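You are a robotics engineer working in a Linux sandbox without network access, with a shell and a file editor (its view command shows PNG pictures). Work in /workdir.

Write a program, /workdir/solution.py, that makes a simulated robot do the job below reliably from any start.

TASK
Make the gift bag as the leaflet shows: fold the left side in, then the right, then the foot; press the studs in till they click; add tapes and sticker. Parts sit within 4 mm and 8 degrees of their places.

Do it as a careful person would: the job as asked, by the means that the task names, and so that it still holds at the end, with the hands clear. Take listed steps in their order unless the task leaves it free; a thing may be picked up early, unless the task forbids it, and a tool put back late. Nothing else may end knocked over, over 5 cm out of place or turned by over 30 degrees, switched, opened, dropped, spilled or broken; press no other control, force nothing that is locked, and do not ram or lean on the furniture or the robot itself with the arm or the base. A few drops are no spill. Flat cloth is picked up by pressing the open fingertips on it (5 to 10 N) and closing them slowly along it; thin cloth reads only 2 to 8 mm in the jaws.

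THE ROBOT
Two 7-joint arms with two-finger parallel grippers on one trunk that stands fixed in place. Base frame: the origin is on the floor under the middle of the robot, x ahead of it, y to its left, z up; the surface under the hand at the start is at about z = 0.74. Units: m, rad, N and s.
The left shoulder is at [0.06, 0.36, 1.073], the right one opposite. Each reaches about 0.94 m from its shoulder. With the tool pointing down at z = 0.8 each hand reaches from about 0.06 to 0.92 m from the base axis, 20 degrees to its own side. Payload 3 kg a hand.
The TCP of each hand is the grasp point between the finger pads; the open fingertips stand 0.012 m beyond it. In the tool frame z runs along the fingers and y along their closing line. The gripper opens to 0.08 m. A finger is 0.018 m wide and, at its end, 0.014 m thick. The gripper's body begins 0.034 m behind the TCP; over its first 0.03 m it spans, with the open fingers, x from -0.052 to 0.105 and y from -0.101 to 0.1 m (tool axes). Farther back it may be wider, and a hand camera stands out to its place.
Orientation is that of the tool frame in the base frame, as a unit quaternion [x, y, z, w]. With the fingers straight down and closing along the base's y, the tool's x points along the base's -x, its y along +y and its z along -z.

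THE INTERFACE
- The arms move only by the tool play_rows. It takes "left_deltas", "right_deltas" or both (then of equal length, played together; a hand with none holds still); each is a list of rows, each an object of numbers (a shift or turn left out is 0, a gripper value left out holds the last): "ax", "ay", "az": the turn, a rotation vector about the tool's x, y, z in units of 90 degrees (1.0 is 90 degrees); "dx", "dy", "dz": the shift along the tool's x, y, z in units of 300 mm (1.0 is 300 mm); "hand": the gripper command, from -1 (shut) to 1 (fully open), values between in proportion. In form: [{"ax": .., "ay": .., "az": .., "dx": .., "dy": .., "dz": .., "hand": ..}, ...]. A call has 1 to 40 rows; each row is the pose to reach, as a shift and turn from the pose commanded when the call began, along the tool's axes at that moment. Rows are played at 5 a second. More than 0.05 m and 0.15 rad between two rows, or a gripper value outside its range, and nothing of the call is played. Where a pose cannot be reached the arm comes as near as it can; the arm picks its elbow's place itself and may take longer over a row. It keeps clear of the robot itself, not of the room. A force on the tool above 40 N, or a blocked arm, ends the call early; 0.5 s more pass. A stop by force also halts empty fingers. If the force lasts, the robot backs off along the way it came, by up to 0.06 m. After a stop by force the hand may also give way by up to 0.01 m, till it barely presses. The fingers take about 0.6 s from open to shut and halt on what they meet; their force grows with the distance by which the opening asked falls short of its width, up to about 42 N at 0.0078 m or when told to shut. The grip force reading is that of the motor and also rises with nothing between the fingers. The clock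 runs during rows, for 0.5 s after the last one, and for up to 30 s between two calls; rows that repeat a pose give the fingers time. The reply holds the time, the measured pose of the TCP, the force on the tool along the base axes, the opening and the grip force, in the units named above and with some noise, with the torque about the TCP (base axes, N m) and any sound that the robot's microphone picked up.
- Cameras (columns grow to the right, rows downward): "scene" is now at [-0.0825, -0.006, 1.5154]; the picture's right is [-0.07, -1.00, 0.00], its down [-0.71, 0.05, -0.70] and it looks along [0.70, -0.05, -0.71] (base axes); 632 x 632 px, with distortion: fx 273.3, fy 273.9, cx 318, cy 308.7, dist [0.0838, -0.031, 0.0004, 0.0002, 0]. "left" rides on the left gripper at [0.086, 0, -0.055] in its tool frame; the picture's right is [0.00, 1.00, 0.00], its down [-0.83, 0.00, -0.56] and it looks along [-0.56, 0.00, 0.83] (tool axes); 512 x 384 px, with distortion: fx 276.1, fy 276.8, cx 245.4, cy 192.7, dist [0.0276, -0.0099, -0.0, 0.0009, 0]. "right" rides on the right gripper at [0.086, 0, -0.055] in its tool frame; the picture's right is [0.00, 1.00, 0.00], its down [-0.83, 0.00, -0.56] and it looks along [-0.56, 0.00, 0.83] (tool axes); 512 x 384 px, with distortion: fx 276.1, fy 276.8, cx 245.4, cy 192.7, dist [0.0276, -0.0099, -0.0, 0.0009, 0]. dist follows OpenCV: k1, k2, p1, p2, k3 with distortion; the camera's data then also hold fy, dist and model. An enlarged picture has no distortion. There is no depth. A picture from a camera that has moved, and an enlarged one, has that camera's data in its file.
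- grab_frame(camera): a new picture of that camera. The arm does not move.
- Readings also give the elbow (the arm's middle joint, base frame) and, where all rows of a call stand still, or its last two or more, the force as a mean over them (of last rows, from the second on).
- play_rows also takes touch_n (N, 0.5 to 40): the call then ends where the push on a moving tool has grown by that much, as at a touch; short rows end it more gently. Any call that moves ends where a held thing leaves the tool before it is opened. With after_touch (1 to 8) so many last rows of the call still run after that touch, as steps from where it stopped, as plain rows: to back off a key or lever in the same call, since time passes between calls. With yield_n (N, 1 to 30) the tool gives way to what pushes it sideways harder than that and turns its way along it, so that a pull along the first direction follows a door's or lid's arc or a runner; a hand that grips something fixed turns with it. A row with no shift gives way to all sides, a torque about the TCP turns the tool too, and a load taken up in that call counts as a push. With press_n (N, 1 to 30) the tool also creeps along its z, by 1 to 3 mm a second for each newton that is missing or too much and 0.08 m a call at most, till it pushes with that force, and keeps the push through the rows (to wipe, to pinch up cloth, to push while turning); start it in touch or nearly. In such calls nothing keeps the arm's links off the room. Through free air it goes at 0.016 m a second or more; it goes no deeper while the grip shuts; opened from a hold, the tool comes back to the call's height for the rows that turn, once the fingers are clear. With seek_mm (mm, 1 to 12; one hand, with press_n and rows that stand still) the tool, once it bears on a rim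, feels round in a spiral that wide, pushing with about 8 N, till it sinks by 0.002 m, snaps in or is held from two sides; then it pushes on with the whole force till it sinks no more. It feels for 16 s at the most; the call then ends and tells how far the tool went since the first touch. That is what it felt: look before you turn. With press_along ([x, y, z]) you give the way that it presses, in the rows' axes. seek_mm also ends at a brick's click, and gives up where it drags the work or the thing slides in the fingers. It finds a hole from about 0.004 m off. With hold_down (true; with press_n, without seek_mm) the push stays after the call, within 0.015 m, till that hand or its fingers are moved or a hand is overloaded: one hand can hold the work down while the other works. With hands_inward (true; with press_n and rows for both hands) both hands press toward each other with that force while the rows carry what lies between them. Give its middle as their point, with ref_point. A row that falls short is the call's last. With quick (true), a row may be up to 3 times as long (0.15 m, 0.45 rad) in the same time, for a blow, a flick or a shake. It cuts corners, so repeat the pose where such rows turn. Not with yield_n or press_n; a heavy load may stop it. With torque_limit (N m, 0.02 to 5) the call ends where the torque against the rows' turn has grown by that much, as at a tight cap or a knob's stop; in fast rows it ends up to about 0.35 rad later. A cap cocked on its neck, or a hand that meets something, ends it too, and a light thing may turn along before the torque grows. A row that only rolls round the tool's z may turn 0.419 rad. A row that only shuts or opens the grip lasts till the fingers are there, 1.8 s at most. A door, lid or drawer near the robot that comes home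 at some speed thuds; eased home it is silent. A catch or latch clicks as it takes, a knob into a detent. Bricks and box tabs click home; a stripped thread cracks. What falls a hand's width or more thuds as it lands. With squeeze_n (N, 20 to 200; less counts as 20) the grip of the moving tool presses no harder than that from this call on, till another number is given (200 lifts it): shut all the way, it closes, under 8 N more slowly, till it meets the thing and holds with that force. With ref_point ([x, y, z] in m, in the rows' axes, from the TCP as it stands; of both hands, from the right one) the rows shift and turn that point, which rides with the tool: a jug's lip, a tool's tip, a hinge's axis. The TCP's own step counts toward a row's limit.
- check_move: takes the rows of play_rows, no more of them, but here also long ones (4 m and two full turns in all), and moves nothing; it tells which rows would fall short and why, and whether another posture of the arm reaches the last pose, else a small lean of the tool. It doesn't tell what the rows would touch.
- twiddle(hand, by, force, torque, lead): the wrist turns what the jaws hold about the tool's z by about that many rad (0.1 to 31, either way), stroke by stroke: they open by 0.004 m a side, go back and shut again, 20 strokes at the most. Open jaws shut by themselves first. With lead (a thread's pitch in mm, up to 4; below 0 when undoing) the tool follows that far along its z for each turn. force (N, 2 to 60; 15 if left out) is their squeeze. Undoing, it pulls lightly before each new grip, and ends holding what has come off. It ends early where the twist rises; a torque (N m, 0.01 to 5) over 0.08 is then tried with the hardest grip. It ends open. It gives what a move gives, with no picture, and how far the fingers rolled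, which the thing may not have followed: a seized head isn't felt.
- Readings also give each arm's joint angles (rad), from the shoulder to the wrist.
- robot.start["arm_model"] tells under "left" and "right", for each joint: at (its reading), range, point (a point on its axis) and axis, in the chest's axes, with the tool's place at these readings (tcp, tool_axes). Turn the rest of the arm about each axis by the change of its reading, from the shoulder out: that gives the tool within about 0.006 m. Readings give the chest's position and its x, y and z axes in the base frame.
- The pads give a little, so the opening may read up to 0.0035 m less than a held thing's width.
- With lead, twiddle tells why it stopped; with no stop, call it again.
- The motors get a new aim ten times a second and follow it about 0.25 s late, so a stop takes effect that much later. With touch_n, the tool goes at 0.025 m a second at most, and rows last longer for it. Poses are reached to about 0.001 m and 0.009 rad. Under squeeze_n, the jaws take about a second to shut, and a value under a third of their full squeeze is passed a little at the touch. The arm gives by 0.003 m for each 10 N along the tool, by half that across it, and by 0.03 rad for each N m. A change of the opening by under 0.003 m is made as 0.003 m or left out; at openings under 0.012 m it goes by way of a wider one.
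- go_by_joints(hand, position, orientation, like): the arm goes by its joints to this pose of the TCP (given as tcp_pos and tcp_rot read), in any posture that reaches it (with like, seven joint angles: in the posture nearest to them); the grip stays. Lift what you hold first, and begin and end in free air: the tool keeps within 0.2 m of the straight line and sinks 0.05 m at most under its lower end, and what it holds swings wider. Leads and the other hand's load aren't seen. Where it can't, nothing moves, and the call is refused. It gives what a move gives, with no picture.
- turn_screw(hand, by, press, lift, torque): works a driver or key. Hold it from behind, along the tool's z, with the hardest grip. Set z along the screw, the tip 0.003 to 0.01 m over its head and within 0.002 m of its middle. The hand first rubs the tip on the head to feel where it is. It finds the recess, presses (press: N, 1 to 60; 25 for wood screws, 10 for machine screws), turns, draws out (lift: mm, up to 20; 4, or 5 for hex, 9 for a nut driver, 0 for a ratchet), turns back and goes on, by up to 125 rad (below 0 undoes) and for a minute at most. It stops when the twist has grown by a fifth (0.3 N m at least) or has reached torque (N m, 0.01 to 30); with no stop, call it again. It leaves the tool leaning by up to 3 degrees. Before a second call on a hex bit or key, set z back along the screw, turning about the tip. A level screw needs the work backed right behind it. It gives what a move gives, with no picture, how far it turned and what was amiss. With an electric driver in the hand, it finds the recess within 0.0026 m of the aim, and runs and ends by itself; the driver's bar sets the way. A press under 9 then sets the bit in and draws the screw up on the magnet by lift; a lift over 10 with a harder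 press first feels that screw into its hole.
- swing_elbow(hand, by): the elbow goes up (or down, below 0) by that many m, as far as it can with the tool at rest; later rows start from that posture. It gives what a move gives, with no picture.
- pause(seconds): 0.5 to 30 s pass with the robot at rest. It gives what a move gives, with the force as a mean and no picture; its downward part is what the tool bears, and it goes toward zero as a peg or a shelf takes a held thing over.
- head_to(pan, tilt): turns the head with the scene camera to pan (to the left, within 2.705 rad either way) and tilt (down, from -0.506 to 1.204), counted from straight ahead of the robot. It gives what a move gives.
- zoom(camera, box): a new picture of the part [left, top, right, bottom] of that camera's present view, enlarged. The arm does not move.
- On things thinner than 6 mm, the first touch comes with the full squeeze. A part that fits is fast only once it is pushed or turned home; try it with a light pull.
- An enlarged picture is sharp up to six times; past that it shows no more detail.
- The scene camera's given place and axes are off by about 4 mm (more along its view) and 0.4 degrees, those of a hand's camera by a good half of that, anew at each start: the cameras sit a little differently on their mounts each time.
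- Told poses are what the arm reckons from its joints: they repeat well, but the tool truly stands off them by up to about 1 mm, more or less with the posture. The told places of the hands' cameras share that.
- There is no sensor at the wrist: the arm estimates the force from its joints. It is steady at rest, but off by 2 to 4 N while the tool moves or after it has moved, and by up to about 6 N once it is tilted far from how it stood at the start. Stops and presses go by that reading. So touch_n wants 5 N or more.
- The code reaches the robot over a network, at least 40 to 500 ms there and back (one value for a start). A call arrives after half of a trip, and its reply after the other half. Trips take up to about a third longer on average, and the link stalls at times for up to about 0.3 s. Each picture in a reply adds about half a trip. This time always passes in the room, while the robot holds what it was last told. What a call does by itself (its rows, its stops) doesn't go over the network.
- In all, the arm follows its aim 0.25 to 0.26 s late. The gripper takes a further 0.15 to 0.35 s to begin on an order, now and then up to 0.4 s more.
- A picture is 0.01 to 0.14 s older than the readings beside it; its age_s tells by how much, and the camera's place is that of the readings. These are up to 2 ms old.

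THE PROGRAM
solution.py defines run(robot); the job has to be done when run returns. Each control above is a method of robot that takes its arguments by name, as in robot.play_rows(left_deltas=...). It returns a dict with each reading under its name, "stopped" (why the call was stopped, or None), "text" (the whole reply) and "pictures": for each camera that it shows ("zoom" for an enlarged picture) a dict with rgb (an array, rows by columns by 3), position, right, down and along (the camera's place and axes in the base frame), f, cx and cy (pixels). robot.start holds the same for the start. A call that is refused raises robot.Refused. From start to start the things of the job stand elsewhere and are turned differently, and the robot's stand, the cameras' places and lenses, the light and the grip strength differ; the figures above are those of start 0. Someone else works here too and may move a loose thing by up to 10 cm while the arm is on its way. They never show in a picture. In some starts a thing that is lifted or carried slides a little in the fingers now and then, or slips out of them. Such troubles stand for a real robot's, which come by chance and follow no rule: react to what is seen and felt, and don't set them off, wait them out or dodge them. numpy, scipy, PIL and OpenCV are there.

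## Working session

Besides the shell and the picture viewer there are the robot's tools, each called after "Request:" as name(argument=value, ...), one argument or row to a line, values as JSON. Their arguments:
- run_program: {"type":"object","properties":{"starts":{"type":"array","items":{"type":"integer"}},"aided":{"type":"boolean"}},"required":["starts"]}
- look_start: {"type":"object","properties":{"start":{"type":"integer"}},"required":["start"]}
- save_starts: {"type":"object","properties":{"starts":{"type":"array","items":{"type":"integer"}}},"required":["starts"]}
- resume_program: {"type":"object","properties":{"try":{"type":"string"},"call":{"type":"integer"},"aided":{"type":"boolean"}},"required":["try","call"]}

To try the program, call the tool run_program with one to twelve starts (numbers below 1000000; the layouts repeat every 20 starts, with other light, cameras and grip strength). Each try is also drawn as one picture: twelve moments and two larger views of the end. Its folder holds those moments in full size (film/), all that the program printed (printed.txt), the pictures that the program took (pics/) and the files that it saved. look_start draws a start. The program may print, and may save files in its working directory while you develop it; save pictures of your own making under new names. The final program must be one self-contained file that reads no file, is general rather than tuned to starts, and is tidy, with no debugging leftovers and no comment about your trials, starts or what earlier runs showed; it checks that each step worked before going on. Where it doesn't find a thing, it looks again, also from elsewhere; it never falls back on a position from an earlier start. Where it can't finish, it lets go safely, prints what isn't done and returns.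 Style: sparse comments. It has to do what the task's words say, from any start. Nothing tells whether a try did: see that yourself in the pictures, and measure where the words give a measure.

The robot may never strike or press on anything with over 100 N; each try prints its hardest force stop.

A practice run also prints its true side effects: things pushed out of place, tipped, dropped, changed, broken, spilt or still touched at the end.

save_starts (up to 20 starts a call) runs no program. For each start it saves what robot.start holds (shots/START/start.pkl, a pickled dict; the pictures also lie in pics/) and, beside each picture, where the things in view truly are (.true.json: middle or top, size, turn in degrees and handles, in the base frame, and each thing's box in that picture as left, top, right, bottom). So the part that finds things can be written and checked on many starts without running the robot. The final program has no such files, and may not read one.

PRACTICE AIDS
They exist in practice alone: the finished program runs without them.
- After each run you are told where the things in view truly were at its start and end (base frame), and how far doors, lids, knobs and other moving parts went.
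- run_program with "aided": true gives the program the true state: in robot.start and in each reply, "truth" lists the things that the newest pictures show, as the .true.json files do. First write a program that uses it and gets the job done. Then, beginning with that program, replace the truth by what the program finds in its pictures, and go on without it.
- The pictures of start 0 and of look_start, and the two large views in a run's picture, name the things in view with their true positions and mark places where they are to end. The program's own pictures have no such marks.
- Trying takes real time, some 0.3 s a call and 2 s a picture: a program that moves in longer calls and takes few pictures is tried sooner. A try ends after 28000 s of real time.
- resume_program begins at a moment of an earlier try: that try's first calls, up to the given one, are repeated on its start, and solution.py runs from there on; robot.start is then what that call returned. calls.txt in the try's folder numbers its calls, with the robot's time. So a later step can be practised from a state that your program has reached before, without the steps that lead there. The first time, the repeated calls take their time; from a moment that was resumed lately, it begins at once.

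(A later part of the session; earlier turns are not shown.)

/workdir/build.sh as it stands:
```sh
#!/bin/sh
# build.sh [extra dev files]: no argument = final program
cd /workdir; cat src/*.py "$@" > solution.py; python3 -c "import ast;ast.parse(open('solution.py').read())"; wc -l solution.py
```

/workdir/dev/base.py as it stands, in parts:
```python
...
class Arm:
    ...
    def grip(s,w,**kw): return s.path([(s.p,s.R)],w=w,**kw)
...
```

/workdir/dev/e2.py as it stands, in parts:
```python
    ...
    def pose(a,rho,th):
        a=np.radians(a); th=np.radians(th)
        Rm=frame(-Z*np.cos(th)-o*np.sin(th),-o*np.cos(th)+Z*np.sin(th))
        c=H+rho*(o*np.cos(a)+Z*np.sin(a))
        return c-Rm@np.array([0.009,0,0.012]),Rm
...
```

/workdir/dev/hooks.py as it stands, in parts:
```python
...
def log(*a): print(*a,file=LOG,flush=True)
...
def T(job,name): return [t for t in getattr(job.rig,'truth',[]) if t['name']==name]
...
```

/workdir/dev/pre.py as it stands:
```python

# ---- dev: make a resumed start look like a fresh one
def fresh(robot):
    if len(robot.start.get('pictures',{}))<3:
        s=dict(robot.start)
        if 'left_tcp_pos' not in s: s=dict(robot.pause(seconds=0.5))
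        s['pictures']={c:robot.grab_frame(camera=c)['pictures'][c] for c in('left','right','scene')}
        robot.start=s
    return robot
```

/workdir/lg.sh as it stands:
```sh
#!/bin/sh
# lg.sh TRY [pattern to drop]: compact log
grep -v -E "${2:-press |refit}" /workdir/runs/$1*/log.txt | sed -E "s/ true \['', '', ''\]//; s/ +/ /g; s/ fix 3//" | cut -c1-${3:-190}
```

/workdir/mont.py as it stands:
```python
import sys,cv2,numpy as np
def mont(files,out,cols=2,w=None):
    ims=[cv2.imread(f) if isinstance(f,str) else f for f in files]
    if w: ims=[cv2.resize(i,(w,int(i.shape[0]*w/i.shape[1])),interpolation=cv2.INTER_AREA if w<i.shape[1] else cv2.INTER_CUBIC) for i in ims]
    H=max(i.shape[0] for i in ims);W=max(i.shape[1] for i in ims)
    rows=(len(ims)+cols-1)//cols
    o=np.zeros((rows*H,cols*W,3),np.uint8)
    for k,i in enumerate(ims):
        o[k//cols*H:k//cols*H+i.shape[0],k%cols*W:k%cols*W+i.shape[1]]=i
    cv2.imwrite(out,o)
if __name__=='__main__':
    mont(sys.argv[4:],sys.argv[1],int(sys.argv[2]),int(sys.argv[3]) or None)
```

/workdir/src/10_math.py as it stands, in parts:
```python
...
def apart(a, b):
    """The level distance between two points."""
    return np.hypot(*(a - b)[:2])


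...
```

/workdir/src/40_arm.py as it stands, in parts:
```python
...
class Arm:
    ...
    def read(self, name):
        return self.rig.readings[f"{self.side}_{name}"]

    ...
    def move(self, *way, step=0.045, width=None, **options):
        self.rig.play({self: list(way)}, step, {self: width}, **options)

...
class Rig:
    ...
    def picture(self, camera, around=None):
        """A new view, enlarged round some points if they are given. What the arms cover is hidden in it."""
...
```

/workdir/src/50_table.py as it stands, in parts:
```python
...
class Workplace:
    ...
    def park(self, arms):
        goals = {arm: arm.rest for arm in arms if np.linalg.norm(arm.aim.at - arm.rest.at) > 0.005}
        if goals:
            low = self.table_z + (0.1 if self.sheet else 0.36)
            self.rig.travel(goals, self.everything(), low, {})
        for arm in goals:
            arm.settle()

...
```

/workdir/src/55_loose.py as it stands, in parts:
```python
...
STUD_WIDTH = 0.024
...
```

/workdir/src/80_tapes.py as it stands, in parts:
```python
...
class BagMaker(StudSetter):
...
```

```bash
cd /workdir && cat src/35_parts.py
```

```text
# ---------------------------------------------------------------- the other things on the table

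RACK_TOP = 0.045
# Colour, and the box in the thing's own axes: tilt, low corner and high corner.
FIXTURES = {"leaflet": ("foreign", rad(-30), (-0.21, 0, 0), (0.21, 0, 0.305)),
            "stud holder": ("wood", 0.0, (-0.018, -0.07, 0), (0.018, 0.07, 0.016)),
            "tape holder": ("foreign", 0.0, (-0.025, -0.095, 0), (0.025, 0.095, RACK_TOP))}


def find_fixture(view, name, table_z, last=None):
    """The thing's box, or None. It is sought near its last place if it has one."""
    colour, tilt, low, high = FIXTURES[name]
    solid = Box(Pose(np.zeros(3), turn(X * tilt)), low, high).points()
    centre, span = (WORK_AREA.mean(0), 0.6) if last is None else (last.pose.at, 0.14)
    centre, yaw, swing = np.r_[centre[:2], table_z], -np.pi / 2, np.pi / 2
    for _ in range(2):
        score, pose = view.find(getattr(view, colour), [solid], centre, yaw, span, swing, 0.002)
        centre, yaw, span, swing = pose.at, wrap(azimuth(pose.axes[:, 0]), -np.pi / 2), 0.05, 0.3
    return Box(Pose(centre, pose.axes @ turn(X * tilt)), low, high) if score > 0.08 else None


def find_table(view, table_z):
    """The outline of the table's top, as far as it is in view."""
    bare = ((view.foreign < 0.4) & (view.light > 0.45) & ~view.hidden).astype(np.uint8)
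    patches = blobs(cv2.morphologyEx(bare, cv2.MORPH_OPEN, disc(9)), 1500)
    if not patches:
        raise Trouble("the table isn't in view")
    hull = cv2.convexHull(np.vstack([patch for patch in patches if len(patch) > 0.2 * len(patches[0])]).astype(np.float32))
    outline = view.meet(view.rays(cv2.approxPolyDP(hull, 2.0, True)[:, 0]), table_z)
    # The near edge's face has the top's colour.
    return outline + X * 0.012 * (outline[:, :1] < outline[:, 0].min() + 0.08)


def find_label(view, label, centre, yaw, span, cell):
    """Looks for a tape or the sticker lying level. Gives the score and its pose."""
    _, colour, length, width, _ = label
    solid = np.array(list(product((-length / 2, length / 2), (-width / 2, width / 2), [0.0])))
    return view.find(getattr(view, colour), [solid], centre, yaw, span, 0.25, cell)


class Stud:
    """The middle of a stud's head, and its axis from the pin to the top."""

    PROFILE = np.array([(0.9, -9.0), (1.6, -8.0), (6.8, -5.0), (7.0, -4.5), (7.0, 2.5), (6.5, 3.7), (5.2, 4.5), (0, 5.0)]) / 1000
    RESTING_TILTS = rad([0, 33, 92, 180])

    def __init__(self, centre, axis=Z):
        self.centre, self.axis = np.array(centre, float), unit(axis)
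        self.tilt = np.arccos(np.clip(self.axis[2], -1, 1))

    def extent(self, directions):
        """How far it reaches from the head's middle in each direction."""
        along = (directions @ self.axis)[..., None]
        return (self.PROFILE[:, 0] * np.sqrt(np.maximum(1 - along ** 2, 0)) + self.PROFILE[:, 1] * along).max(-1)

    def points(self):
        return self.centre + 0.007 * np.array([heading(a) + Z * h for a in np.arange(8) * np.pi / 4 for h in (-0.7, 0.7)])


def gold_patches(view, level, least):
    """Patches of gold that cover at least that share of a stud, each with its place on a level."""
    found = []
    for patch in blobs(cv2.morphologyEx((view.gold > 0.5).astype(np.uint8) * ~view.hidden, cv2.MORPH_CLOSE, disc(3)), 6):
        place = view.meet(view.rays(patch.mean(0)), level)[0]
        if least < len(patch) / (np.pi * (0.007 * view.scale(place)) ** 2) < 4:
            found.append((place, patch))
    return found


def stud_outline(view, near, screens):
    """The normals of planes through the camera that graze a stud, save where one of the boxes screens it."""
    patches = [item for item in gold_patches(view, near[2], 0.3) if apart(item[0], near) < 0.02]
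    if not patches:
        return NO_POINTS
    place, patch = min(patches, key=lambda item: apart(item[0], near))
    ways = np.array([heading(a)[:2] for a in np.arange(48) * np.pi / 24])
    steps = np.linspace(-0.001, 0.003, 41) * view.scale(place)
    lines = patch[np.argmax(patch @ ways.T, axis=0)][:, None] + ways[:, None] * steps[:, None]
    # Its wall mirrors the table, so the edge lies where the last of the yellow fades.
    yellow = view.sample(view.warm + 0.6 * view.green, lines)
    yellow = yellow - yellow[:, -6:].mean(1, keepdims=True) > 0.17
    rim = lines[np.arange(len(ways)), len(steps) - 1 - np.argmax(yellow[:, ::-1], axis=1)]
    rays = view.rays(rim)
    good = yellow.any(1) & view.shows(lines[:, -1])
    for box in screens:
        good &= ~box.blocks(view.eye.at, view.eye.at + rays * (view.eye.local(place)[2] - 0.006), 0.0015)
    planes = np.cross(view.rays(rim + ways[:, ::-1] * (-1, 1)), rays)[good]
    return planes / np.linalg.norm(planes, axis=1, keepdims=True)


def crispness(view, point, radius):
    """How much fine detail the view shows round a point."""
    scale, grey = view.scale(point), np.log(view.rgb[..., 0] + view.rgb[..., 1] + 30)
    detail = cv2.GaussianBlur(grey, (0, 0), 0.0003 * scale) - cv2.GaussianBlur(grey, (0, 0), 0.0006 * scale)
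    spots = np.array([[heading(a)[:2] * r for a in np.arange(40) * np.pi / 20] for r in np.sqrt(np.linspace(0.02, 1, 12))])
    return view.sample(detail, view.project(point) + spots * radius * scale).std()


def fit_stud(views, near, screens):
    """Fits a stud to its silhouettes in close views from different sides. Gives it, or None."""
    outlines = [stud_outline(view, near, screens) for view in views]
    counts = [len(outline) for outline in outlines]
    if sorted(counts)[-2] < 24:
        return None
    normals = np.vstack(outlines)
    eyes = np.repeat([view.eye.at for view in views], counts, axis=0)
    sights = np.repeat([view.eye.axes[:, :2] for view in views], counts, axis=0)

    def stud(x, axes):
        return Stud(near + 0.02 * x[:3], axes @ (x[3], x[4], 0.5))

    def misses(x, axes):
        # The last numbers let each silhouette slide a little in its picture.
        trial, slides = stud(x, axes), 0.0005 * np.repeat(x[5:].reshape(-1, 2), counts, axis=0)
        centres = trial.centre + np.einsum("nij,nj->ni", sights, slides)
        overlap = np.sum(normals * (centres - eyes), axis=1) + trial.extent(normals)
        return overlap / np.where(overlap > 0, 0.0005, 0.00025)

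    fits = []
    for tilt, way in [(0, 0), (np.pi, 0)] + list(product(rad([35, 90, 135]), np.arange(6) * np.pi / 3)):
        axes, x = turn(heading(way) * tilt), np.zeros(5 + 2 * len(views))
        for width in (100.0, 1.5):
            x = solve(lambda x: misses(x, axes), x, width, 4)
        fits.append(((np.sum(np.minimum(misses(x, axes) ** 2, 4)) + x[5:] @ x[5:]) / len(normals), stud(x, axes)))
    misfit, best = min(fits, key=lambda fit: fit[0])
    if abs(best.axis[2]) > 0.7:
        # On end, the outline is nearly the same both ways up; only a pin shows sharp edges on the top.
        top = best.centre + 0.007 * np.sign(best.axis[2]) * best.axis
        inverted = np.mean([crispness(view, top, 0.0026) for view, count in zip(views, counts) if count >= 24]) > 0.045
        misfit, best = min((fit for fit in fits if (fit[1].axis[2] < 0) == inverted), key=lambda fit: fit[0], default=(9.0, None))
    if best: best.misfit, best.fits, best.crisp = misfit, fits, [round(1000 * crispness(view, best.centre + 0.007 * Z, 0.0026)) for view in views]
    return best if misfit < 1.2 else None
```

```bash
cd /workdir && ./build.sh dev/hooks.py dev/stat.py && cat > sm.sh <<'E'
#!/bin/sh
# sm.sh TRY: short summary of each start of a try
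for d in /workdir/runs/$1*; do echo "== $(basename $d)"; cat $d/printed.txt | tail -${2:-8}; grep -E "!.*(force|short|block|left|thud)|label_err|recover" $d/log.txt | sed -E 's/array//g; s/ +/ /g' | cut -c1-150; done
E
chmod +x sm.sh
```

```text
1668 solution.py
```

Request:
run_program(
  starts=[47,48,49,50],
  aided=true,
)

```text
start 47: the program ran to its end; ended at 762 s after 392 calls; force stops 0; side effects: press stud does not stay where it was left; picture: runs/068_start47/film.png
truly, at the start (base frame, m): printed sheet middle [0.399, 0.01, 0.74], turned -73.0 degrees; white tape strip middle [0.407, -0.236, 0.785], turned -95.0 degrees; white tape strip middle [0.467, -0.241, 0.785], turned -95.0 degrees; purple sticker middle [0.532, -0.244, 0.786], turned -95.0 degrees; gold press stud middle [0.427, 0.245, 0.747], turned 158.0 degrees; gold press stud middle [0.448, 0.069, 0.748], turned -63.0 degrees; gold press stud middle [0.475, 0.347, 0.747], turned -107.0 degrees; leaflet middle [0.682, 0.01, 0.873], turned -90.0 degrees; stud holder middle [0.418, 0.29, 0.748], turned -90.0 degrees; printed sheet left flap middle [0.365, 0.129, 0.756], turned to 19.7 degrees (shut 180.0, open 0.0); tape strip holder middle [0.47, -0.261, 0.762], turned -95.0 degrees; printed sheet right flap middle [0.437, -0.108, 0.756], turned to 19.7 degrees (shut 180.0, open 0.0); printed sheet foot flap middle [0.277, -0.027, 0.751], turned to 32.0 degrees (shut 180.0, open 0.0)
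truly, at the end (base frame, m): printed sheet middle [0.448, 0.068, 0.74], turned -88.0 degrees; white tape strip middle [0.407, -0.236, 0.785], turned -95.0 degrees; white tape strip middle [0.467, -0.241, 0.785], turned -95.0 degrees; purple sticker middle [0.532, -0.244, 0.786], turned -95.0 degrees; gold press stud middle [0.359, 0.065, 0.749], turned -126.0 degrees; gold press stud middle [0.358, 0.12, 0.749], turned -106.0 degrees; stud holder middle [0.418, 0.29, 0.748], turned -90.0 degrees; tape strip holder middle [0.47, -0.261, 0.762], turned -95.0 degrees
truly, parts that move: printed sheet left flap turns from 180 (shut) to 0 (open) degrees: 19.7 at the start, 18.6 to 180.3 on the way, 179.6 at the end; printed sheet right flap turns from 180 (shut) to 0 (open) degrees: 19.7 at the start, 19.6 to 180.3 on the way, 179.7 at the end; printed sheet foot flap turns from 180 (shut) to 0 (open) degrees: 32 at the start, 32 to 180.3 on the way, 179.6 at the end
setting stud 3: no loose stud is to be seen
setting stud 3: no loose stud is to be seen
setting stud 3: no loose stud is to be seen
setting stud 3: no loose stud is to be seen
setting stud 3: no loose stud is to be seen
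Not done: setting stud 3; taking the first tape; laying the first tape; smoothing the first tape; taking the second tape; laying the second tape; smoothing the second tape; taking the sticker; laying the sticker; smoothing the sticker

start 48: the program ran to its end; ended at 737 s after 442 calls; force stops 0; side effects: none; picture: runs/068_start48/film.png
truly, at the start (base frame, m): printed sheet middle [0.715, 0.027, 0.74], turned 85.0 degrees; white tape strip middle [0.631, -0.319, 0.785], turned -129.0 degrees; white tape strip middle [0.678, -0.357, 0.785], turned -129.0 degrees; purple sticker middle [0.73, -0.396, 0.786], turned -129.0 degrees; gold press stud middle [0.767, 0.328, 0.747], turned -34.0 degrees; gold press stud middle [0.831, 0.284, 0.747], turned 145.0 degrees; gold press stud middle [0.837, 0.244, 0.747], turned 92.0 degrees; stud holder middle [0.718, 0.24, 0.748], turned -90.0 degrees; printed sheet right flap middle [0.725, 0.15, 0.756], turned to 19.5 degrees (shut 180.0, open 0.0); tape strip holder middle [0.669, -0.376, 0.762], turned -129.0 degrees; printed sheet left flap middle [0.703, -0.096, 0.756], turned to 19.5 degrees (shut 180.0, open 0.0)
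truly, at the end (base frame, m): printed sheet middle [0.605, -0.014, 0.74], turned -89.0 degrees; white tape strip middle [0.571, -0.017, 0.744], turned -90.0 degrees; white tape strip middle [0.685, -0.018, 0.744], turned -89.0 degrees; purple sticker middle [0.63, -0.015, 0.744], turned -90.0 degrees; gold press stud middle [0.516, 0.04, 0.749], turned -34.0 degrees; gold press stud middle [0.517, -0.07, 0.749], turned 146.0 degrees; gold press stud middle [0.516, -0.015, 0.749], turned 78.0 degrees; tape strip holder middle [0.67, -0.375, 0.762], turned -129.0 degrees
truly, parts that move: printed sheet right flap turns from 180 (shut) to 0 (open) degrees: 19.5 at the start, 18.2 to 180.3 on the way, 179.7 at the end; printed sheet left flap turns from 180 (shut) to 0 (open) degrees: 19.5 at the start, 17.9 to 180.3 on the way, 179.6 at the end; printed sheet foot flap turns from 180 (shut) to 0 (open) degrees: 32 at the start, 32 to 180.3 on the way, 179.6 at the end
Not done: the second tape lies 5 mm and 3 degrees off

start 49: the program ran to its end; ended at 1130 s after 510 calls; force stops 0; side effects: press stud does not stay where it was left; picture: runs/068_start49/film.png
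truly, at the start (base frame, m): printed sheet middle [0.415, -0.027, 0.74], turned -89.0 degrees; white tape strip middle [0.445, -0.32, 0.785], turned -104.0 degrees; white tape strip middle [0.504, -0.334, 0.785], turned -104.0 degrees; purple sticker middle [0.567, -0.347, 0.786], turned -104.0 degrees; gold press stud middle [0.459, -0.019, 0.748], turned -160.0 degrees; gold press stud middle [0.46, 0.029, 0.748], turned -147.0 degrees; gold press stud middle [0.331, 0.319, 0.747], turned 147.0 degrees; leaflet middle [0.678, 0.041, 0.873], turned -86.0 degrees; printed sheet left flap middle [0.414, 0.097, 0.756], turned to 19.7 degrees (shut 180.0, open 0.0); tape strip holder middle [0.504, -0.355, 0.762], turned -104.0 degrees; stud holder middle [0.418, 0.29, 0.748], turned -90.0 degrees; printed sheet right flap middle [0.419, -0.151, 0.756], turned to 19.7 degrees (shut 180.0, open 0.0); printed sheet foot flap middle [0.287, -0.029, 0.751], turned to 32.0 degrees (shut 180.0, open 0.0)
truly, at the end (base frame, m): printed sheet middle [0.415, 0.008, 0.74], turned -88.0 degrees; white tape strip middle [0.445, -0.32, 0.785], turned -104.0 degrees; white tape strip middle [0.504, -0.334, 0.785], turned -104.0 degrees; purple sticker middle [0.567, -0.347, 0.786], turned -104.0 degrees; gold press stud middle [0.324, 0.059, 0.749], turned -159.0 degrees; gold press stud middle [0.326, 0.004, 0.749], turned -144.0 degrees; tape strip holder middle [0.504, -0.355, 0.762], turned -104.0 degrees; stud holder middle [0.418, 0.29, 0.748], turned -90.0 degrees
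truly, parts that move: printed sheet left flap turns from 180 (shut) to 0 (open) degrees: 19.7 at the start, 19.7 to 180.3 on the way, 179.6 at the end; printed sheet right flap turns from 180 (shut) to 0 (open) degrees: 19.7 at the start, 19.7 to 180.3 on the way, 179.7 at the end; printed sheet foot flap turns from 180 (shut) to 0 (open) degrees: 32 at the start, 32 to 180.3 on the way, 179.6 at the end
folding the right side: the flap springs back
setting stud 1: the stud isn't to be seen there
setting stud 3: no loose stud is to be seen
setting stud 3: no loose stud is to be seen
setting stud 3: no loose stud is to be seen
setting stud 3: no loose stud is to be seen
setting stud 3: no loose stud is to be seen
Not done: setting stud 3; taking the first tape; laying the first tape; smoothing the first tape; taking the second tape; laying the second tape; smoothing the second tape; taking the sticker; laying the sticker; smoothing the sticker

start 50: the program ran to its end; ended at 513 s after 303 calls; force stops 0; side effects: none; picture: runs/068_start50/film.png
truly, at the start (base frame, m): printed sheet middle [0.393, 0.0, 0.74], turned -97.0 degrees; white tape strip middle [0.37, -0.305, 0.785], turned -98.0 degrees; white tape strip middle [0.43, -0.313, 0.785], turned -98.0 degrees; purple sticker middle [0.494, -0.32, 0.786], turned -98.0 degrees; gold press stud middle [0.483, 0.331, 0.747], turned 76.0 degrees; stud holder middle [0.418, 0.29, 0.748], turned -90.0 degrees; leaflet middle [0.681, 0.042, 0.873], turned -91.0 degrees; printed sheet left flap middle [0.409, 0.123, 0.756], turned to 19.7 degrees (shut 180.0, open 0.0); tape strip holder middle [0.432, -0.334, 0.762], turned -98.0 degrees; printed sheet right flap middle [0.38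, -0.123, 0.756], turned to 19.7 degrees (shut 180.0, open 0.0); printed sheet foot flap middle [0.266, 0.016, 0.751], turned to 32.0 degrees (shut 180.0, open 0.0)
truly, at the end (base frame, m): printed sheet middle [0.432, 0.011, 0.74], turned -92.0 degrees; white tape strip middle [0.513, 0.008, 0.744], turned -93.0 degrees; white tape strip middle [0.4, 0.012, 0.744], turned -92.0 degrees; purple sticker middle [0.457, 0.01, 0.744], turned -92.0 degrees; gold press stud middle [0.341, -0.041, 0.749], turned -15.0 degrees; gold press stud middle [0.345, 0.069, 0.749], turned 13.0 degrees; gold press stud middle [0.343, 0.014, 0.749], turned -167.0 degrees; tape strip holder middle [0.432, -0.334, 0.762], turned -98.0 degrees; stud holder middle [0.418, 0.29, 0.748], turned -90.0 degrees
truly, parts that move: printed sheet left flap turns from 180 (shut) to 0 (open) degrees: 19.7 at the start, 19.3 to 180.3 on the way, 179.6 at the end; printed sheet right flap turns from 180 (shut) to 0 (open) degrees: 19.7 at the start, 19.4 to 180.3 on the way, 179.7 at the end; printed sheet foot flap turns from 180 (shut) to 0 (open) degrees: 32 at the start, 32 to 180.3 on the way, 179.6 at the end
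The gift bag is made.
```

```bash
cd /workdir; ./sm.sh 068
```

```text
== 068_start47
setting stud 3: no loose stud is to be seen
setting stud 3: no loose stud is to be seen
setting stud 3: no loose stud is to be seen
setting stud 3: no loose stud is to be seen
setting stud 3: no loose stud is to be seen
Not done: setting stud 3; taking the first tape; laying the first tape; smoothing the first tape; taking the second tape; laying the second tape; smoothing the second tape; taking the sticker; laying the sticker; smoothing the sticker
 235 394 >recover 
 272 482 >recover 
 312 575 >recover 
 349 662 >recover 
 389 756 >recover 
== 068_start48
Not done: the second tape lies 5 mm and 3 degrees off
 343 564 label_error seen [ 2. -35.] 2.9 true [(([ 1., -35., 5.]), -1.0)]
 398 654 label_error seen [ 5. 78.5] 2.9 true [(([ 5., 80., 5.]), 0.0)]
 437 720 label_error seen [ 1. 24.] 3.3 true [(([ 1.4, 24. , 4. ]), -1.0)]
== 068_start49
folding the right side: the flap springs back
setting stud 1: the stud isn't to be seen there
setting stud 3: no loose stud is to be seen
setting stud 3: no loose stud is to be seen
setting stud 3: no loose stud is to be seen
setting stud 3: no loose stud is to be seen
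setting stud 3: no loose stud is to be seen
Not done: setting stud 3; taking the first tape; laying the first tape; smoothing the first tape; taking the second tape; laying the second tape; smoothing the second tape; taking the sticker; laying the sticker; smoothing the sticker
 157 304 >recover 
 267 518 >recover 
 342 690 >recover 
 383 797 >recover 
 423 904 >recover 
 465 1012 >recover 
 506 1120 >recover 
== 068_start50
The gift bag is made.
 218 362 label_error seen [ 1.2 -32.8] 0.0 true [(([ -0.1, -32.2, 4. ]), 0.0)]
 257 427 label_error seen [ 0.9 81.1] 4.3 true [(([-0.1, 81.3, 6. ]), -1.0)]
 298 496 label_error seen [-0. 24.] 1.7 true [(([ 0.1, 25. , 5. ]), 0.0)]
```

```bash
cd /workdir; ./lg.sh 068_start47 "press |refit|free_shift" 170 | head -70
```

```text
 0 0 >attempt finding the sheet
 5 4 survey S(0.399 0.016 -72) err [-0.2 5.7 -0. ] 0.5 ang [22. 19. 32.] studs [[425, 248], [473, 350], [448, 74]]
 19 29 calibrate S(0.399 0.011 -73) err [ 0.3 0.5 -0.1] -0.0 ang [20. 20. 32.] true ['19.7', '19.7', '32.0'] mounts {'left': [-1.75, -1.49, 0.74, 2.96, -1.45, -0.08], 'ri
 19 29 >attempt folding the left side
 22 33 survey S(0.399 0.010 -73) err [ 0.1 0.4 -0.1] -0.0 ang [20. 20. 32.] studs [[427, 243], [475, 345], [449, 69]]
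 26 43 examine at [448.5 69.2 750.3] tilt 4 az 158 misfit 0.44 [7, 17] err [0.6 0.1 0.3] true tilt 0 others [(0, 0.4), (180, 0.4), (0, 0.5)]
 26 43 grasp_plan yaw 0 pitch 0 room 0.025
 32 51 pick w 0.0125
 37 60 set_aside [420. 360. 749.3] pitch 3
 40 62 survey S(0.399 0.010 -73) err [ 0.2 0.4 -0.1] -0.0 ang [20. 20. 32.] studs [[427, 243], [475, 345]]
 47 79 survey S(0.421 0.034 -89) err [ 0.2 -0.2 -0.1] 0.1 ang [19. 20. 32.] studs [[427, 243], [475, 345]]
 47 79 >fold 0
 47 79 >drag [ 0. -30. 0.]
 59 98 survey S(0.421 0.005 -89) err [-0.6 0.2 -0.2] -0.1 ang [19. 20. 32.] studs [[427, 243], [475, 346]]
 83 132 survey S(0.422 0.005 -89) err [-0.5 0.3 -0.2] -0.0 ang [172. 20. 32.] studs [[427, 243], [475, 345]]
 83 132 >attempt folding the right side
 85 132 survey S(0.423 0.005 -89) err [-0.5 0.4 -0.2] -0.0 ang [173. 20. 32.] studs [[427, 243], [475, 345]]
 85 132 >fold 1
 85 132 >drag [ 0. 80. 0.]
 97 155 survey S(0.424 0.092 -89) err [-0.1 0.8 -0.2] -0.2 ang [173. 20. 32.] studs [[427, 243], [475, 345]]
 120 188 survey S(0.425 0.092 -89) err [ 1.3 0.3 -0.1] 0.0 ang [176. 174. 31.] studs [[427, 243], [475, 345]]
 120 188 >attempt folding the foot
 122 188 survey S(0.425 0.092 -89) err [ 1.5 0.3 -0.1] 0.0 ang [176. 174. 31.] studs [[427, 243], [475, 345]]
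 122 188 >fold 2
 122 188 >drag [ 20. -20. 0.]
 135 210 survey S(0.447 0.069 -89) err [ 0.7 0.3 -0.1] -0.0 ang [176. 174. 30.] studs [[427, 243], [475, 346]]
 158 248 survey S(0.449 0.068 -89) err [ 2.6 0.4 -0.1] 0.1 ang [180. 180. 61.] studs [[427, 243], [475, 345]]
 162 258 >attempt setting stud 1
 166 265 examine at [426.6 245.2 750.1] tilt 3 az 148 misfit 0.50 [5, 10] err [-0.3 0.1 1.1] true tilt 0 others [(0, 0.5), (180, 0.5), (10, 0.6)]
 166 265 grasp_plan yaw -75 pitch 0 room 0.013
 172 271 pick w 0.0122
 ! 178 ['heard: snap'] None
 179 281 push_home True
 181 283 >attempt setting stud 2
 185 289 examine at [475. 346.7 749.7] tilt 3 az 149 misfit 0.39 [6, 6] err [ 0. -0.3 0.7] true tilt 0 others [(0, 0.4), (180, 0.4), (170, 0.4)]
 185 289 grasp_plan yaw 0 pitch 0 room 0.013
 191 298 pick w 0.0122
 ! 196 ['heard: snap'] None
 197 305 push_home True
 199 308 >attempt setting stud 3
 203 313 survey S(0.450 0.068 -88) err [ 2.3 -0.3 -0. ] -0.4 ang [180. 180. 165.] studs []
 235 394 >recover 
 238 399 survey S(0.451 0.068 -88) err [ 2.5 -0.4 0. ] -0.4 ang [180. 180. 165.] studs []
 240 399 survey S(0.451 0.068 -88) err [ 2.5 -0.3 0. ] -0.4 ang [180. 180. 165.] studs []
 272 482 >recover 
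 276 491 survey S(0.450 0.068 -88) err [ 2.4 -0.2 0. ] -0.4 ang [180. 180. 165.] studs []
 278 491 survey S(0.450 0.068 -88) err [ 2.5 -0.3 0. ] -0.4 ang [180. 180. 165.] studs []
 312 575 >recover 
 315 580 survey S(0.451 0.068 -88) err [ 2.5 -0.4 0. ] -0.4 ang [180. 180. 165.] studs []
 317 580 survey S(0.450 0.068 -88) err [ 2.5 -0.3 0. ] -0.3 ang [180. 180. 165.] studs []
 349 662 >recover 
 354 672 survey S(0.450 0.068 -88) err [ 2.5 -0.3 0. ] -0.3 ang [180. 180. 165.] studs []
 356 672 survey S(0.450 0.068 -88) err [ 2.4 -0.3 0. ] -0.3 ang [180. 180. 165.] studs []
 389 756 >recover 
 392 760 survey S(0.451 0.068 -88) err [ 2.5 -0.4 0. ] -0.4 ang [180. 180. 165.] studs []
 392 760 >attempt parking
```

```bash
cd /workdir && ./lg.sh 068_start49 "press |refit|free_shift" 170 | head -75
```

```text
 0 0 >attempt finding the sheet
 5 5 survey S(0.409 -0.027 -88) err [-5.6 0.3 0. ] 0.6 ang [19. 21. 32.] studs [[321, 317], [455, 28], [455, -19]]
 19 36 calibrate S(0.414 -0.027 -89) err [-0.5 0.3 -0.3] 0.1 ang [20. 20. 32.] true ['19.7', '19.7', '32.0'] mounts {'left': [-1.06, 0.88, 4.67, -1.25, -0.11, 1.55], 'rig
 19 36 >attempt folding the left side
 22 42 survey S(0.414 -0.027 -89) err [-0.9 0.1 -0.3] 0.1 ang [20. 20. 32.] studs [[330, 317], [461, 28], [460, -20]]
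 22 42 >fold 0
 26 54 examine at [458.5 -19.2 750.4] tilt 4 az 139 misfit 0.55 [6, 17] err [-0.4 -0.3 0.4] true tilt 0 others [(180, 0.5), (0, 0.6), (180, 0.6)]
 26 54 grasp_plan yaw 0 pitch 0 room 0.014
 32 65 pick w 0.0121
 37 76 set_aside [460. 360. 749.1] pitch 3
 39 78 survey S(0.414 -0.027 -89) err [-1. 0.2 -0.3] 0.1 ang [20. 20. 32.] studs [[330, 317], [459, 358], [460, 27]]
 43 88 examine at [459.8 28.7 750.1] tilt 5 az 140 misfit 0.59 [12, 15] err [-0.1 -0.4 0.1] true tilt 0 others [(0, 0.6), (180, 0.6), (170, 0.6)]
 43 88 grasp_plan yaw 0 pitch 0 room 0.021
 49 99 pick w 0.0122
 54 110 set_aside [400. 360. 749.1] pitch 4
 56 112 survey S(0.414 -0.027 -89) err [-1. 0.2 -0.4] 0.1 ang [20. 20. 32.] studs [[399, 358], [330, 317], [460, 357]]
 78 154 survey S(0.415 -0.027 -89) err [-0.8 0.3 -0.4] 0.2 ang [173. 20. 32.] studs [[399, 358], [330, 317], [460, 358]]
 78 154 >attempt folding the right side
 79 154 survey S(0.415 -0.027 -89) err [-0.6 0.3 -0.4] 0.2 ang [173. 20. 32.] studs [[330, 317], [399, 358], [460, 358]]
 79 154 >fold 1
 79 154 >drag [ 0. 30. 0.]
 89 178 survey S(0.415 0.005 -89) err [-0.8 0. -0.4] 0.2 ang [173. 20. 32.] studs [[330, 317], [399, 358], [460, 358]]
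 111 219 survey S(0.416 0.006 -89) err [-0.5 -0.1 -0.4] 0.4 ang [174. 108. 32.] studs [[330, 317], [399, 358], [459, 358]]
 111 219 >fold 1
 135 263 survey S(0.416 0.006 -89) err [-0.2 0.3 -0.4] -0.6 ang [175. 110. 32.] studs [[399, 358], [330, 317], [459, 358]]
 135 263 >fold 1
 157 304 survey S(0.416 0.007 -88) err [ 0.1 0.1 -0.4] -0.4 ang [175. 110. 32.] studs [[330, 317], [399, 358], [459, 358]]
 157 304 >recover 
 158 304 survey S(0.416 0.007 -88) err [ 0.4 0.3 -0.4] -0.4 ang [178. 110. 31.] studs [[330, 318], [399, 358], [460, 358]]
 159 304 survey S(0.417 0.007 -88) err [ 0.8 0.3 -0.4] -0.4 ang [178. 110. 31.] studs [[330, 317], [399, 358], [459, 358]]
 159 304 >fold 1
 181 349 survey S(0.417 0.008 -88) err [ 0. -0.5 -0.4] -0.3 ang [177. 110. 31.] studs [[330, 317], [399, 358], [459, 358]]
 181 349 >fold 1
 203 391 survey S(0.417 0.008 -88) err [-0.1 0.4 -0.3] -0.2 ang [177. 110. 31.] studs [[330, 317], [399, 358], [459, 357]]
 203 391 >fold 1
 224 431 survey S(0.417 0.008 -88) err [-0.3 -0. -0.3] -0.2 ang [176. 173. 31.] studs [[330, 317], [399, 358], [459, 358]]
 224 431 >attempt folding the foot
 225 431 survey S(0.417 0.008 -88) err [-0.3 0. -0.3] -0.2 ang [176. 174. 31.] studs [[399, 358], [330, 317], [460, 358]]
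 225 431 >fold 2
 246 476 survey S(0.419 0.007 -88) err [ 1.8 -0.2 -0.3] 0.2 ang [180. 180. 101.] studs [[330, 317], [399, 358], [459, 358]]
 250 488 >attempt setting stud 1
 254 496 examine at [331.1 318.5 748.1] tilt 8 az 125 misfit 0.32 [7, 11] err [ 0.3 -0.7 -0.9] true tilt 0 others [(10, 0.3), (170, 0.3), (10, 0.4)]
 254 496 grasp_plan yaw -15 pitch 12 room 0.010
 260 507 pick w 0.0124
 265 516 set_aside [360. 400. 749.1] pitch 18
 267 518 >recover 
 270 522 survey S(0.418 0.007 -88) err [ 1. -0.1 -0.2] 0.2 ang [180. 180. 166.] studs [[399, 358], [460, 358]]
 274 531 examine at [399.3 359.7 749.9] tilt 5 az 162 misfit 0.51 [8, 7] err [-0.5 -0.4 0.9] true tilt 0 others [(0, 0.5), (180, 0.5), (170, 0.5)]
 274 531 grasp_plan yaw 0 pitch 0 room 0.019
 280 542 pick w 0.0121
 ! 285 ['heard: snap'] None
 286 553 push_home True
 288 556 >attempt setting stud 2
 292 564 examine at [459.6 359.9 749.4] tilt 3 az 164 misfit 0.47 [7, 6] err [-0.3 -0.1 0.5] true tilt 0 others [(180, 0.4), (0, 0.5), (180, 0.5)]
 292 564 grasp_plan yaw 0 pitch 0 room 0.019
 298 575 pick w 0.0122
 ! 303 ['heard: snap'] None
 304 585 push_home True
 306 588 >attempt setting stud 3
 310 595 survey S(0.416 0.007 -88) err [ 1.2 -0.7 -0.2] 0.2 ang [180. 180. 165.] studs []
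 342 690 >recover 
 346 697 survey S(0.416 0.007 -88) err [ 1.3 -0.7 -0.2] 0.2 ang [180. 180. 165.] studs []
 348 697 survey S(0.416 0.007 -88) err [ 1.3 -0.6 -0.2] 0.2 ang [180. 180. 165.] studs []
 383 797 >recover 
 388 806 survey S(0.416 0.007 -88) err [ 1.3 -0.6 -0.2] 0.2 ang [180. 180. 165.] studs []
 390 806 survey S(0.416 0.007 -88) err [ 1.3 -0.5 -0.2] 0.2 ang [180. 180. 165.] studs []
 423 904 >recover 
 428 913 survey S(0.416 0.007 -88) err [ 1.1 -0.6 -0.2] 0.2 ang [180. 180. 165.] studs []
 430 913 survey S(0.416 0.007 -88) err [ 1.3 -0.6 -0.2] 0.2 ang [180. 180. 165.] studs []
 465 1012 >recover 
 470 1021 survey S(0.416 0.007 -88) err [ 1.3 -0.6 -0.2] 0.2 ang [180. 180. 165.] studs []
 472 1021 survey S(0.416 0.007 -88) err [ 1.3 -0.6 -0.2] 0.2 ang [180. 180. 165.] studs []
 506 1120 >recover 
 510 1127 survey S(0.416 0.007 -88) err [ 1.2 -0.7 -0.2] 0.2 ang [180. 180. 165.] studs []
 510 1127 >attempt parking
```

```bash
cd /workdir && sed -n '30,41p' runs/068_start47/calls.txt | tr '\n' ';'; ls runs/068_start47/pics | grep png | head -24 | tr '\n' ' '; echo; ls runs/068_start49/pics | grep png | sed -n '50,75p' | tr '\n' ' ';  ls runs/068_start47/pics | head -5; cat runs/068_start47/pics/$(ls runs/068_start47/pics | grep json | head -1) | head -c 600
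```

```text
30 48.9 s play_rows;31 50.1 s play_rows;32 51.4 s play_rows;33 54.8 s play_rows;34 56.0 s play_rows;35 57.2 s play_rows;36 58.4 s play_rows;37 60.0 s play_rows;38 62.5 s play_rows;39 62.6 s zoom;40 64.1 s zoom;41 69.2 s play_rows;000_left.png 000_right.png 000_scene.png 003_scene.png 004_zoom.png 005_zoom.png 006_zoom.png 009_left.png 011_left.png 014_left.png 018_right.png 020_right.png 023_right.png 025_zoom.png 026_zoom.png 029_zoom.png 032_zoom.png 034_left.png 048_zoom.png 049_zoom.png 057_zoom.png 058_zoom.png 061_right.png 073_zoom.png 
217_right.png 223_right.png 238_zoom.png 240_left.png 242_right.png 247_right.png 261_zoom.png 262_zoom.png 265_right.png 266_left.png 271_left.png 285_zoom.png 287_left.png 289_left.png 292_zoom.png 294_zoom.png 296_left.png 307_zoom.png 310_zoom.png 311_zoom.png 313_zoom.png 315_zoom.png 317_left.png 323_left.png 332_zoom.png 334_zoom.png 000_left.json
000_left.png
000_right.json
000_right.png
000_scene.json
{"position": [0.3756, 0.2357, 1.0928], "right": [-0.0004, 1.0, 0.0001], "down": [0.8268, 0.0002, 0.5624], "along": [0.5624, 0.0003, -0.8269], "f": 276.1, "cx": 245.4, "cy": 192.7, "fy": 276.8, "dist": [0.0276, -0.0099, -0.0, 0.0009, 0], "model": "radial", "age_s": 0.041}
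```

```bash
cd /workdir/runs && python3 ../mont.py /tmp/a.png 4 450 068_start47/pics/{026,048,049}_zoom.png 068_start47/pics/034_left.png 068_start49/pics/{292_zoom,296_left,307_zoom,310_zoom}.png
```

```text
(no output)
```

View /tmp/a.png

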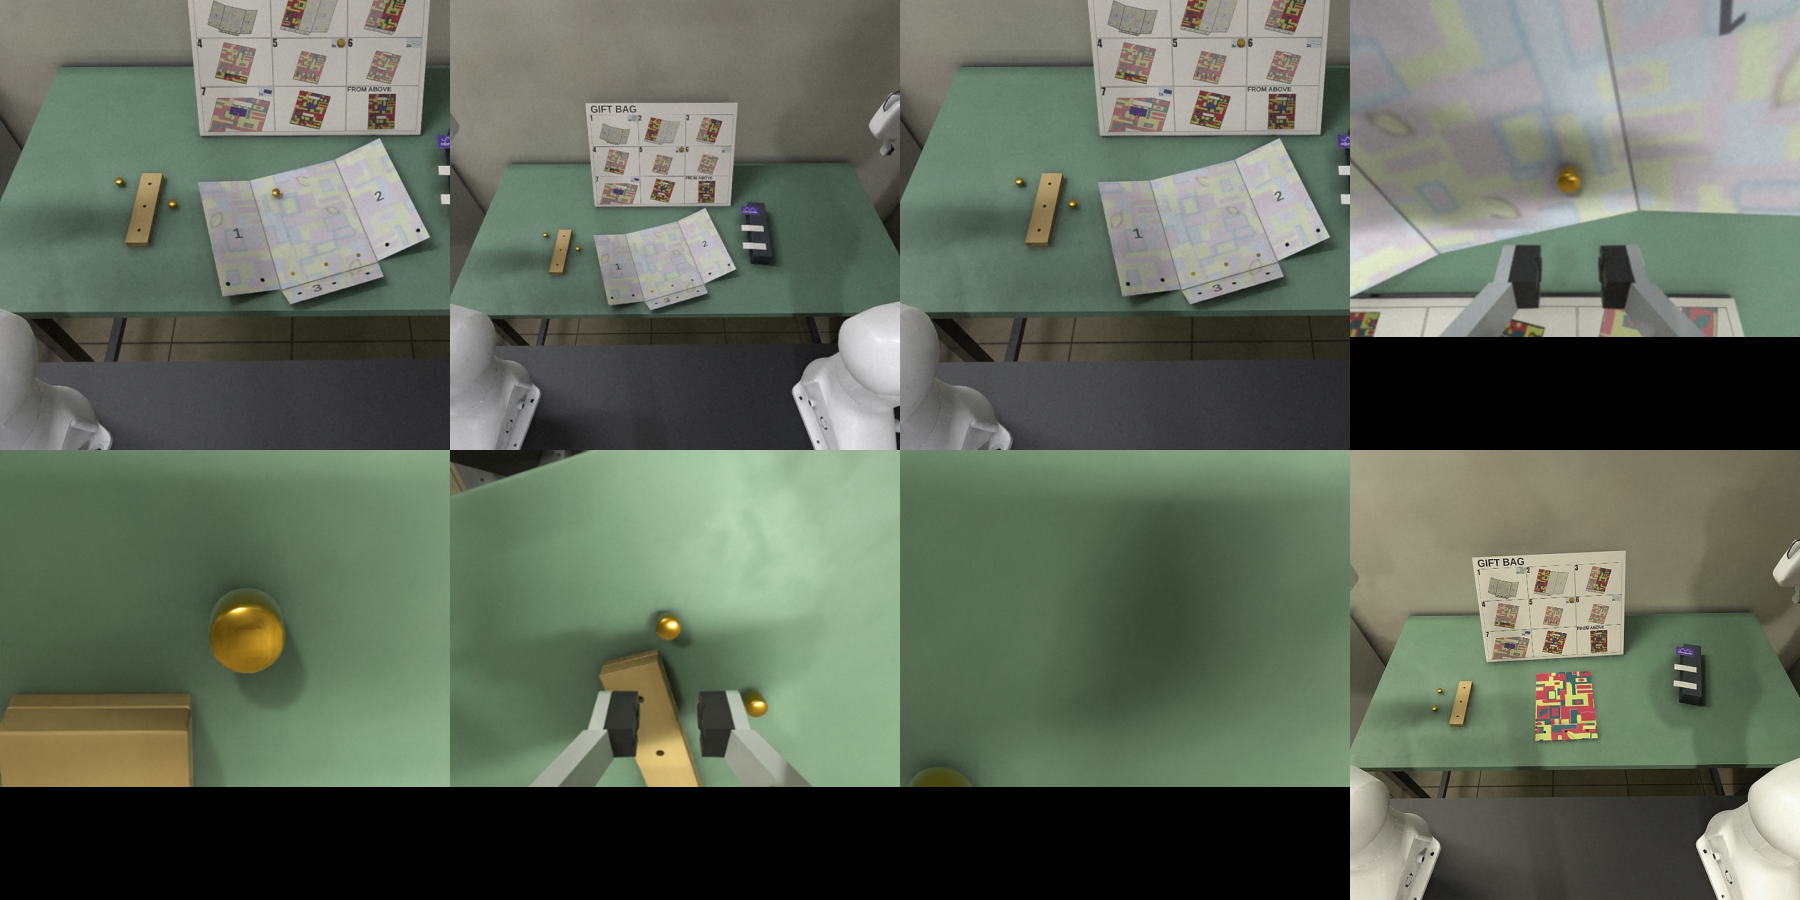

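```bash
cd /workdir && cat > /tmp/x.py <<'E'
def run(robot):
    j=BagMaker(fresh(robot)); a=j.left; k=[0]
    def see(tag):
        v=j.rig.picture('left'); k[0]+=1; cv2.imwrite('s%d.png'%k[0],v.rgb[:,:,::-1])
        log(tag,a.pose.at*1e3,a.width,a.read('contact_force'),[(t['centre'],t['tilt'],t.get('foot_top_z')) for t in T(j,'gold press stud') if apart(np.array(t['centre']),a.pose.at)<0.05])
    see('start'); a.aim=a.pose
    a.move(a.aim+Z*-0.006,step=0.002); see('down')
    a.grip(STUD_WIDTH); see('open')
    robot.pause(seconds=0.5); see('open')
    a.move(a.aim+Z*0.015,a.aim+Z*0.05,step=0.012); see('up')
    robot.pause(seconds=3); see('up')
E
./build.sh dev/hooks.py dev/pre.py /tmp/x.py
```

```text
1664 solution.py
```

Request:
resume_program(
  try="068_start47",
  call=34,
  aided=true,
)

```text
start 47: the program ran to its end; ended at 66 s after 14 calls; force stops 0; side effects: none; picture: runs/069_start47/film.png
truly, at the start (base frame, m): printed sheet middle [0.399, 0.01, 0.74], turned -73.0 degrees; white tape strip middle [0.407, -0.236, 0.785], turned -95.0 degrees; white tape strip middle [0.467, -0.241, 0.785], turned -95.0 degrees; purple sticker middle [0.532, -0.244, 0.786], turned -95.0 degrees; gold press stud middle [0.427, 0.245, 0.747], turned 158.0 degrees; gold press stud middle [0.448, 0.069, 0.748], turned -63.0 degrees; gold press stud middle [0.475, 0.347, 0.747], turned -107.0 degrees; leaflet middle [0.682, 0.01, 0.873], turned -90.0 degrees; stud holder middle [0.418, 0.29, 0.748], turned -90.0 degrees; printed sheet left flap middle [0.365, 0.129, 0.756], turned to 19.7 degrees (shut 180.0, open 0.0); tape strip holder middle [0.47, -0.261, 0.762], turned -95.0 degrees; printed sheet right flap middle [0.437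, -0.108, 0.756], turned to 19.7 degrees (shut 180.0, open 0.0); printed sheet foot flap middle [0.277, -0.027, 0.751], turned to 32.0 degrees (shut 180.0, open 0.0)
truly, at the end (base frame, m): printed sheet middle [0.399, 0.01, 0.74], turned -73.0 degrees; white tape strip middle [0.407, -0.236, 0.785], turned -95.0 degrees; white tape strip middle [0.467, -0.241, 0.785], turned -95.0 degrees; purple sticker middle [0.532, -0.244, 0.786], turned -95.0 degrees; gold press stud middle [0.427, 0.245, 0.747], turned 158.0 degrees; gold press stud middle [0.419, 0.36, 0.747], turned -64.0 degrees; gold press stud middle [0.475, 0.347, 0.747], turned -107.0 degrees; stud holder middle [0.418, 0.29, 0.748], turned -90.0 degrees; printed sheet left flap middle [0.365, 0.129, 0.756], turned to 19.7 degrees (shut 180.0, open 0.0); tape strip holder middle [0.47, -0.261, 0.762], turned -95.0 degrees; printed sheet foot flap middle [0.277, -0.027, 0.751], turned to 32.0 degrees (shut 180.0, open 0.0); leaflet middle [0.682, 0.01, 0.873], turned -90.0 degrees
truly, parts that move: printed sheet left flap turns from 180 (shut) to 0 (open) degrees: 19.7 at the start, 19.7 to 19.7 on the way, 19.7 at the end; printed sheet right flap turns from 180 (shut) to 0 (open) degrees: 19.7 at the start, 19.7 to 19.7 on the way, 19.7 at the end; printed sheet foot flap turns from 180 (shut) to 0 (open) degrees: 32 at the start, 32 to 32 on the way, 32 at the end
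[ WARN:0@31.476] global loadsave.cpp:1063 imwrite_ Unsupported depth image for selected encoder is fallbacked to CV_8U.
```

```bash
cd /workdir && cat runs/069*/log.txt; python3 mont.py /tmp/a.png 3 500 runs/069*/s?.png
```

```text
start [420.1 359.8 763.3] 0.0125 [-0.2, -0.6, 0.7] [([0.42, 0.36, 0.753], 3, [0.745, 0.76])]
down [420.1 359.8 757.7] 0.0125 [0.4, -0.3, 1.7] [([0.42, 0.36, 0.748], 3, [0.74, 0.755])]
open [420.  359.8 757.8] 0.0243 [0.4, -0.3, 1.7] [([0.419, 0.36, 0.747], 1, [0.74, 0.754])]
open [420.  359.8 757.8] 0.0243 [0.4, -0.3, 1.7] [([0.419, 0.36, 0.747], 1, [0.74, 0.754])]
up [420.1 359.8 807. ] 0.0243 [0.8, 1.5, -0.5] [([0.419, 0.36, 0.747], 0, [0.74, 0.754])]
up [420.1 359.8 807. ] 0.0243 [0.8, 1.5, -0.5] [([0.419, 0.36, 0.747], 0, [0.74, 0.754])]
```

```bash
cd /workdir && cat > /tmp/x.py <<'E'
def run(robot):
    j=BagMaker(fresh(robot)); a=j.left; k=[0]
    def see(tag):
        v=j.rig.picture('left'); k[0]+=1; cv2.imwrite('s%d.png'%k[0],v.rgb[:,:,::-1].astype(np.uint8))
        log(tag,a.pose.at*1e3,a.width,a.read('contact_force'),[(t['centre'],t['tilt'],t.get('foot_top_z')) for t in T(j,'gold press stud') if apart(np.array(t['centre']),a.pose.at)<0.05])
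    see('start'); a.aim=a.pose
    for i in range(3): robot.pause(seconds=1); see('up')
    j.park([a]); j.rig.picture('scene'); log(T(j,'gold press stud'))
E
./build.sh dev/hooks.py dev/pre.py /tmp/x.py
```

```text
1661 solution.py
```

Request:
resume_program(
  try="068_start47",
  call=36,
  aided=true,
)

```text
start 47: the program ran to its end; ended at 68 s after 12 calls; force stops 0; side effects: none; picture: runs/070_start47/film.png
truly, at the start (base frame, m): printed sheet middle [0.399, 0.01, 0.74], turned -73.0 degrees; white tape strip middle [0.407, -0.236, 0.785], turned -95.0 degrees; white tape strip middle [0.467, -0.241, 0.785], turned -95.0 degrees; purple sticker middle [0.532, -0.244, 0.786], turned -95.0 degrees; gold press stud middle [0.427, 0.245, 0.747], turned 158.0 degrees; gold press stud middle [0.448, 0.069, 0.748], turned -63.0 degrees; gold press stud middle [0.475, 0.347, 0.747], turned -107.0 degrees; leaflet middle [0.682, 0.01, 0.873], turned -90.0 degrees; stud holder middle [0.418, 0.29, 0.748], turned -90.0 degrees; printed sheet left flap middle [0.365, 0.129, 0.756], turned to 19.7 degrees (shut 180.0, open 0.0); tape strip holder middle [0.47, -0.261, 0.762], turned -95.0 degrees; printed sheet right flap middle [0.437, -0.108, 0.756], turned to 19.7 degrees (shut 180.0, open 0.0); printed sheet foot flap middle [0.277, -0.027, 0.751], turned to 32.0 degrees (shut 180.0, open 0.0)
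truly, at the end (base frame, m): printed sheet middle [0.399, 0.01, 0.74], turned -73.0 degrees; white tape strip middle [0.407, -0.236, 0.785], turned -95.0 degrees; white tape strip middle [0.467, -0.241, 0.785], turned -95.0 degrees; purple sticker middle [0.532, -0.244, 0.786], turned -95.0 degrees; gold press stud middle [0.427, 0.245, 0.747], turned 158.0 degrees; gold press stud middle [0.475, 0.347, 0.747], turned -107.0 degrees; stud holder middle [0.418, 0.29, 0.748], turned -90.0 degrees; tape strip holder middle [0.47, -0.261, 0.762], turned -95.0 degrees
truly, parts that move: printed sheet left flap turns from 180 (shut) to 0 (open) degrees: 19.7 at the start, 19.7 to 19.7 on the way, 19.7 at the end; printed sheet right flap turns from 180 (shut) to 0 (open) degrees: 19.7 at the start, 19.7 to 19.7 on the way, 19.7 at the end; printed sheet foot flap turns from 180 (shut) to 0 (open) degrees: 32 at the start, 32 to 32 on the way, 32 at the end
```

```bash
cd /workdir && cat runs/070*/log.txt; sed -n '30,38p' runs/070*/calls.txt | tr '\n' ';'
```

```text
start [419.7 359.9 757.7] 0.0243 [0.6, 0.7, 0.8] []
up [419.7 359.9 757.7] 0.0243 [0.6, 0.7, 0.8] []
up [419.7 359.9 757.7] 0.0243 [0.6, 0.7, 0.8] []
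up [419.7 359.9 757.7] 0.0243 [0.6, 0.7, 0.8] []
[{'name': 'gold press stud', 'centre': [0.427, 0.245, 0.747], 'size': [0.014, 0.014, 0.014], 'yaw': 158.0, 'tilt': 0, 'foot_top_z': [0.74, 0.754]}, {'name': 'gold press stud', 'centre': [0.475, 0.347, 0.747], 'size': [0.014, 0.014, 0.014], 'yaw': -107.0, 'tilt': 0, 'foot_top_z': [0.74, 0.754]}]
30 48.9 s play_rows;31 50.1 s play_rows;32 51.4 s play_rows;33 54.8 s play_rows;34 56.0 s play_rows;35 57.2 s play_rows;36 58.4 s play_rows;37 58.5 s grab_frame;38 58.7 s grab_frame;
```

```bash
cd /workdir && cat > /tmp/x.py <<'E'
def run(robot):
    j=BagMaker(fresh(robot)); a=j.left; k=[0]
    def see(tag):
        v=j.rig.picture('left'); k[0]+=1; cv2.imwrite('s%d.png'%k[0],v.rgb[:,:,::-1].astype(np.uint8))
        log(tag,a.pose.at*1e3,a.width,a.read('contact_force'),[(t['centre'],t['tilt'],t.get('foot_top_z')) for t in T(j,'gold press stud') if apart(np.array(t['centre']),a.pose.at)<0.05])
    see('start'); a.aim=a.pose
    r=robot.play_rows(left_deltas=[{'hand':2*0.024/0.08-1}]); log(r['text'][:900]); j.rig.readings=r
    for i in range(2): see('open')
E
./build.sh dev/hooks.py dev/pre.py /tmp/x.py
```

```text
1661 solution.py
```

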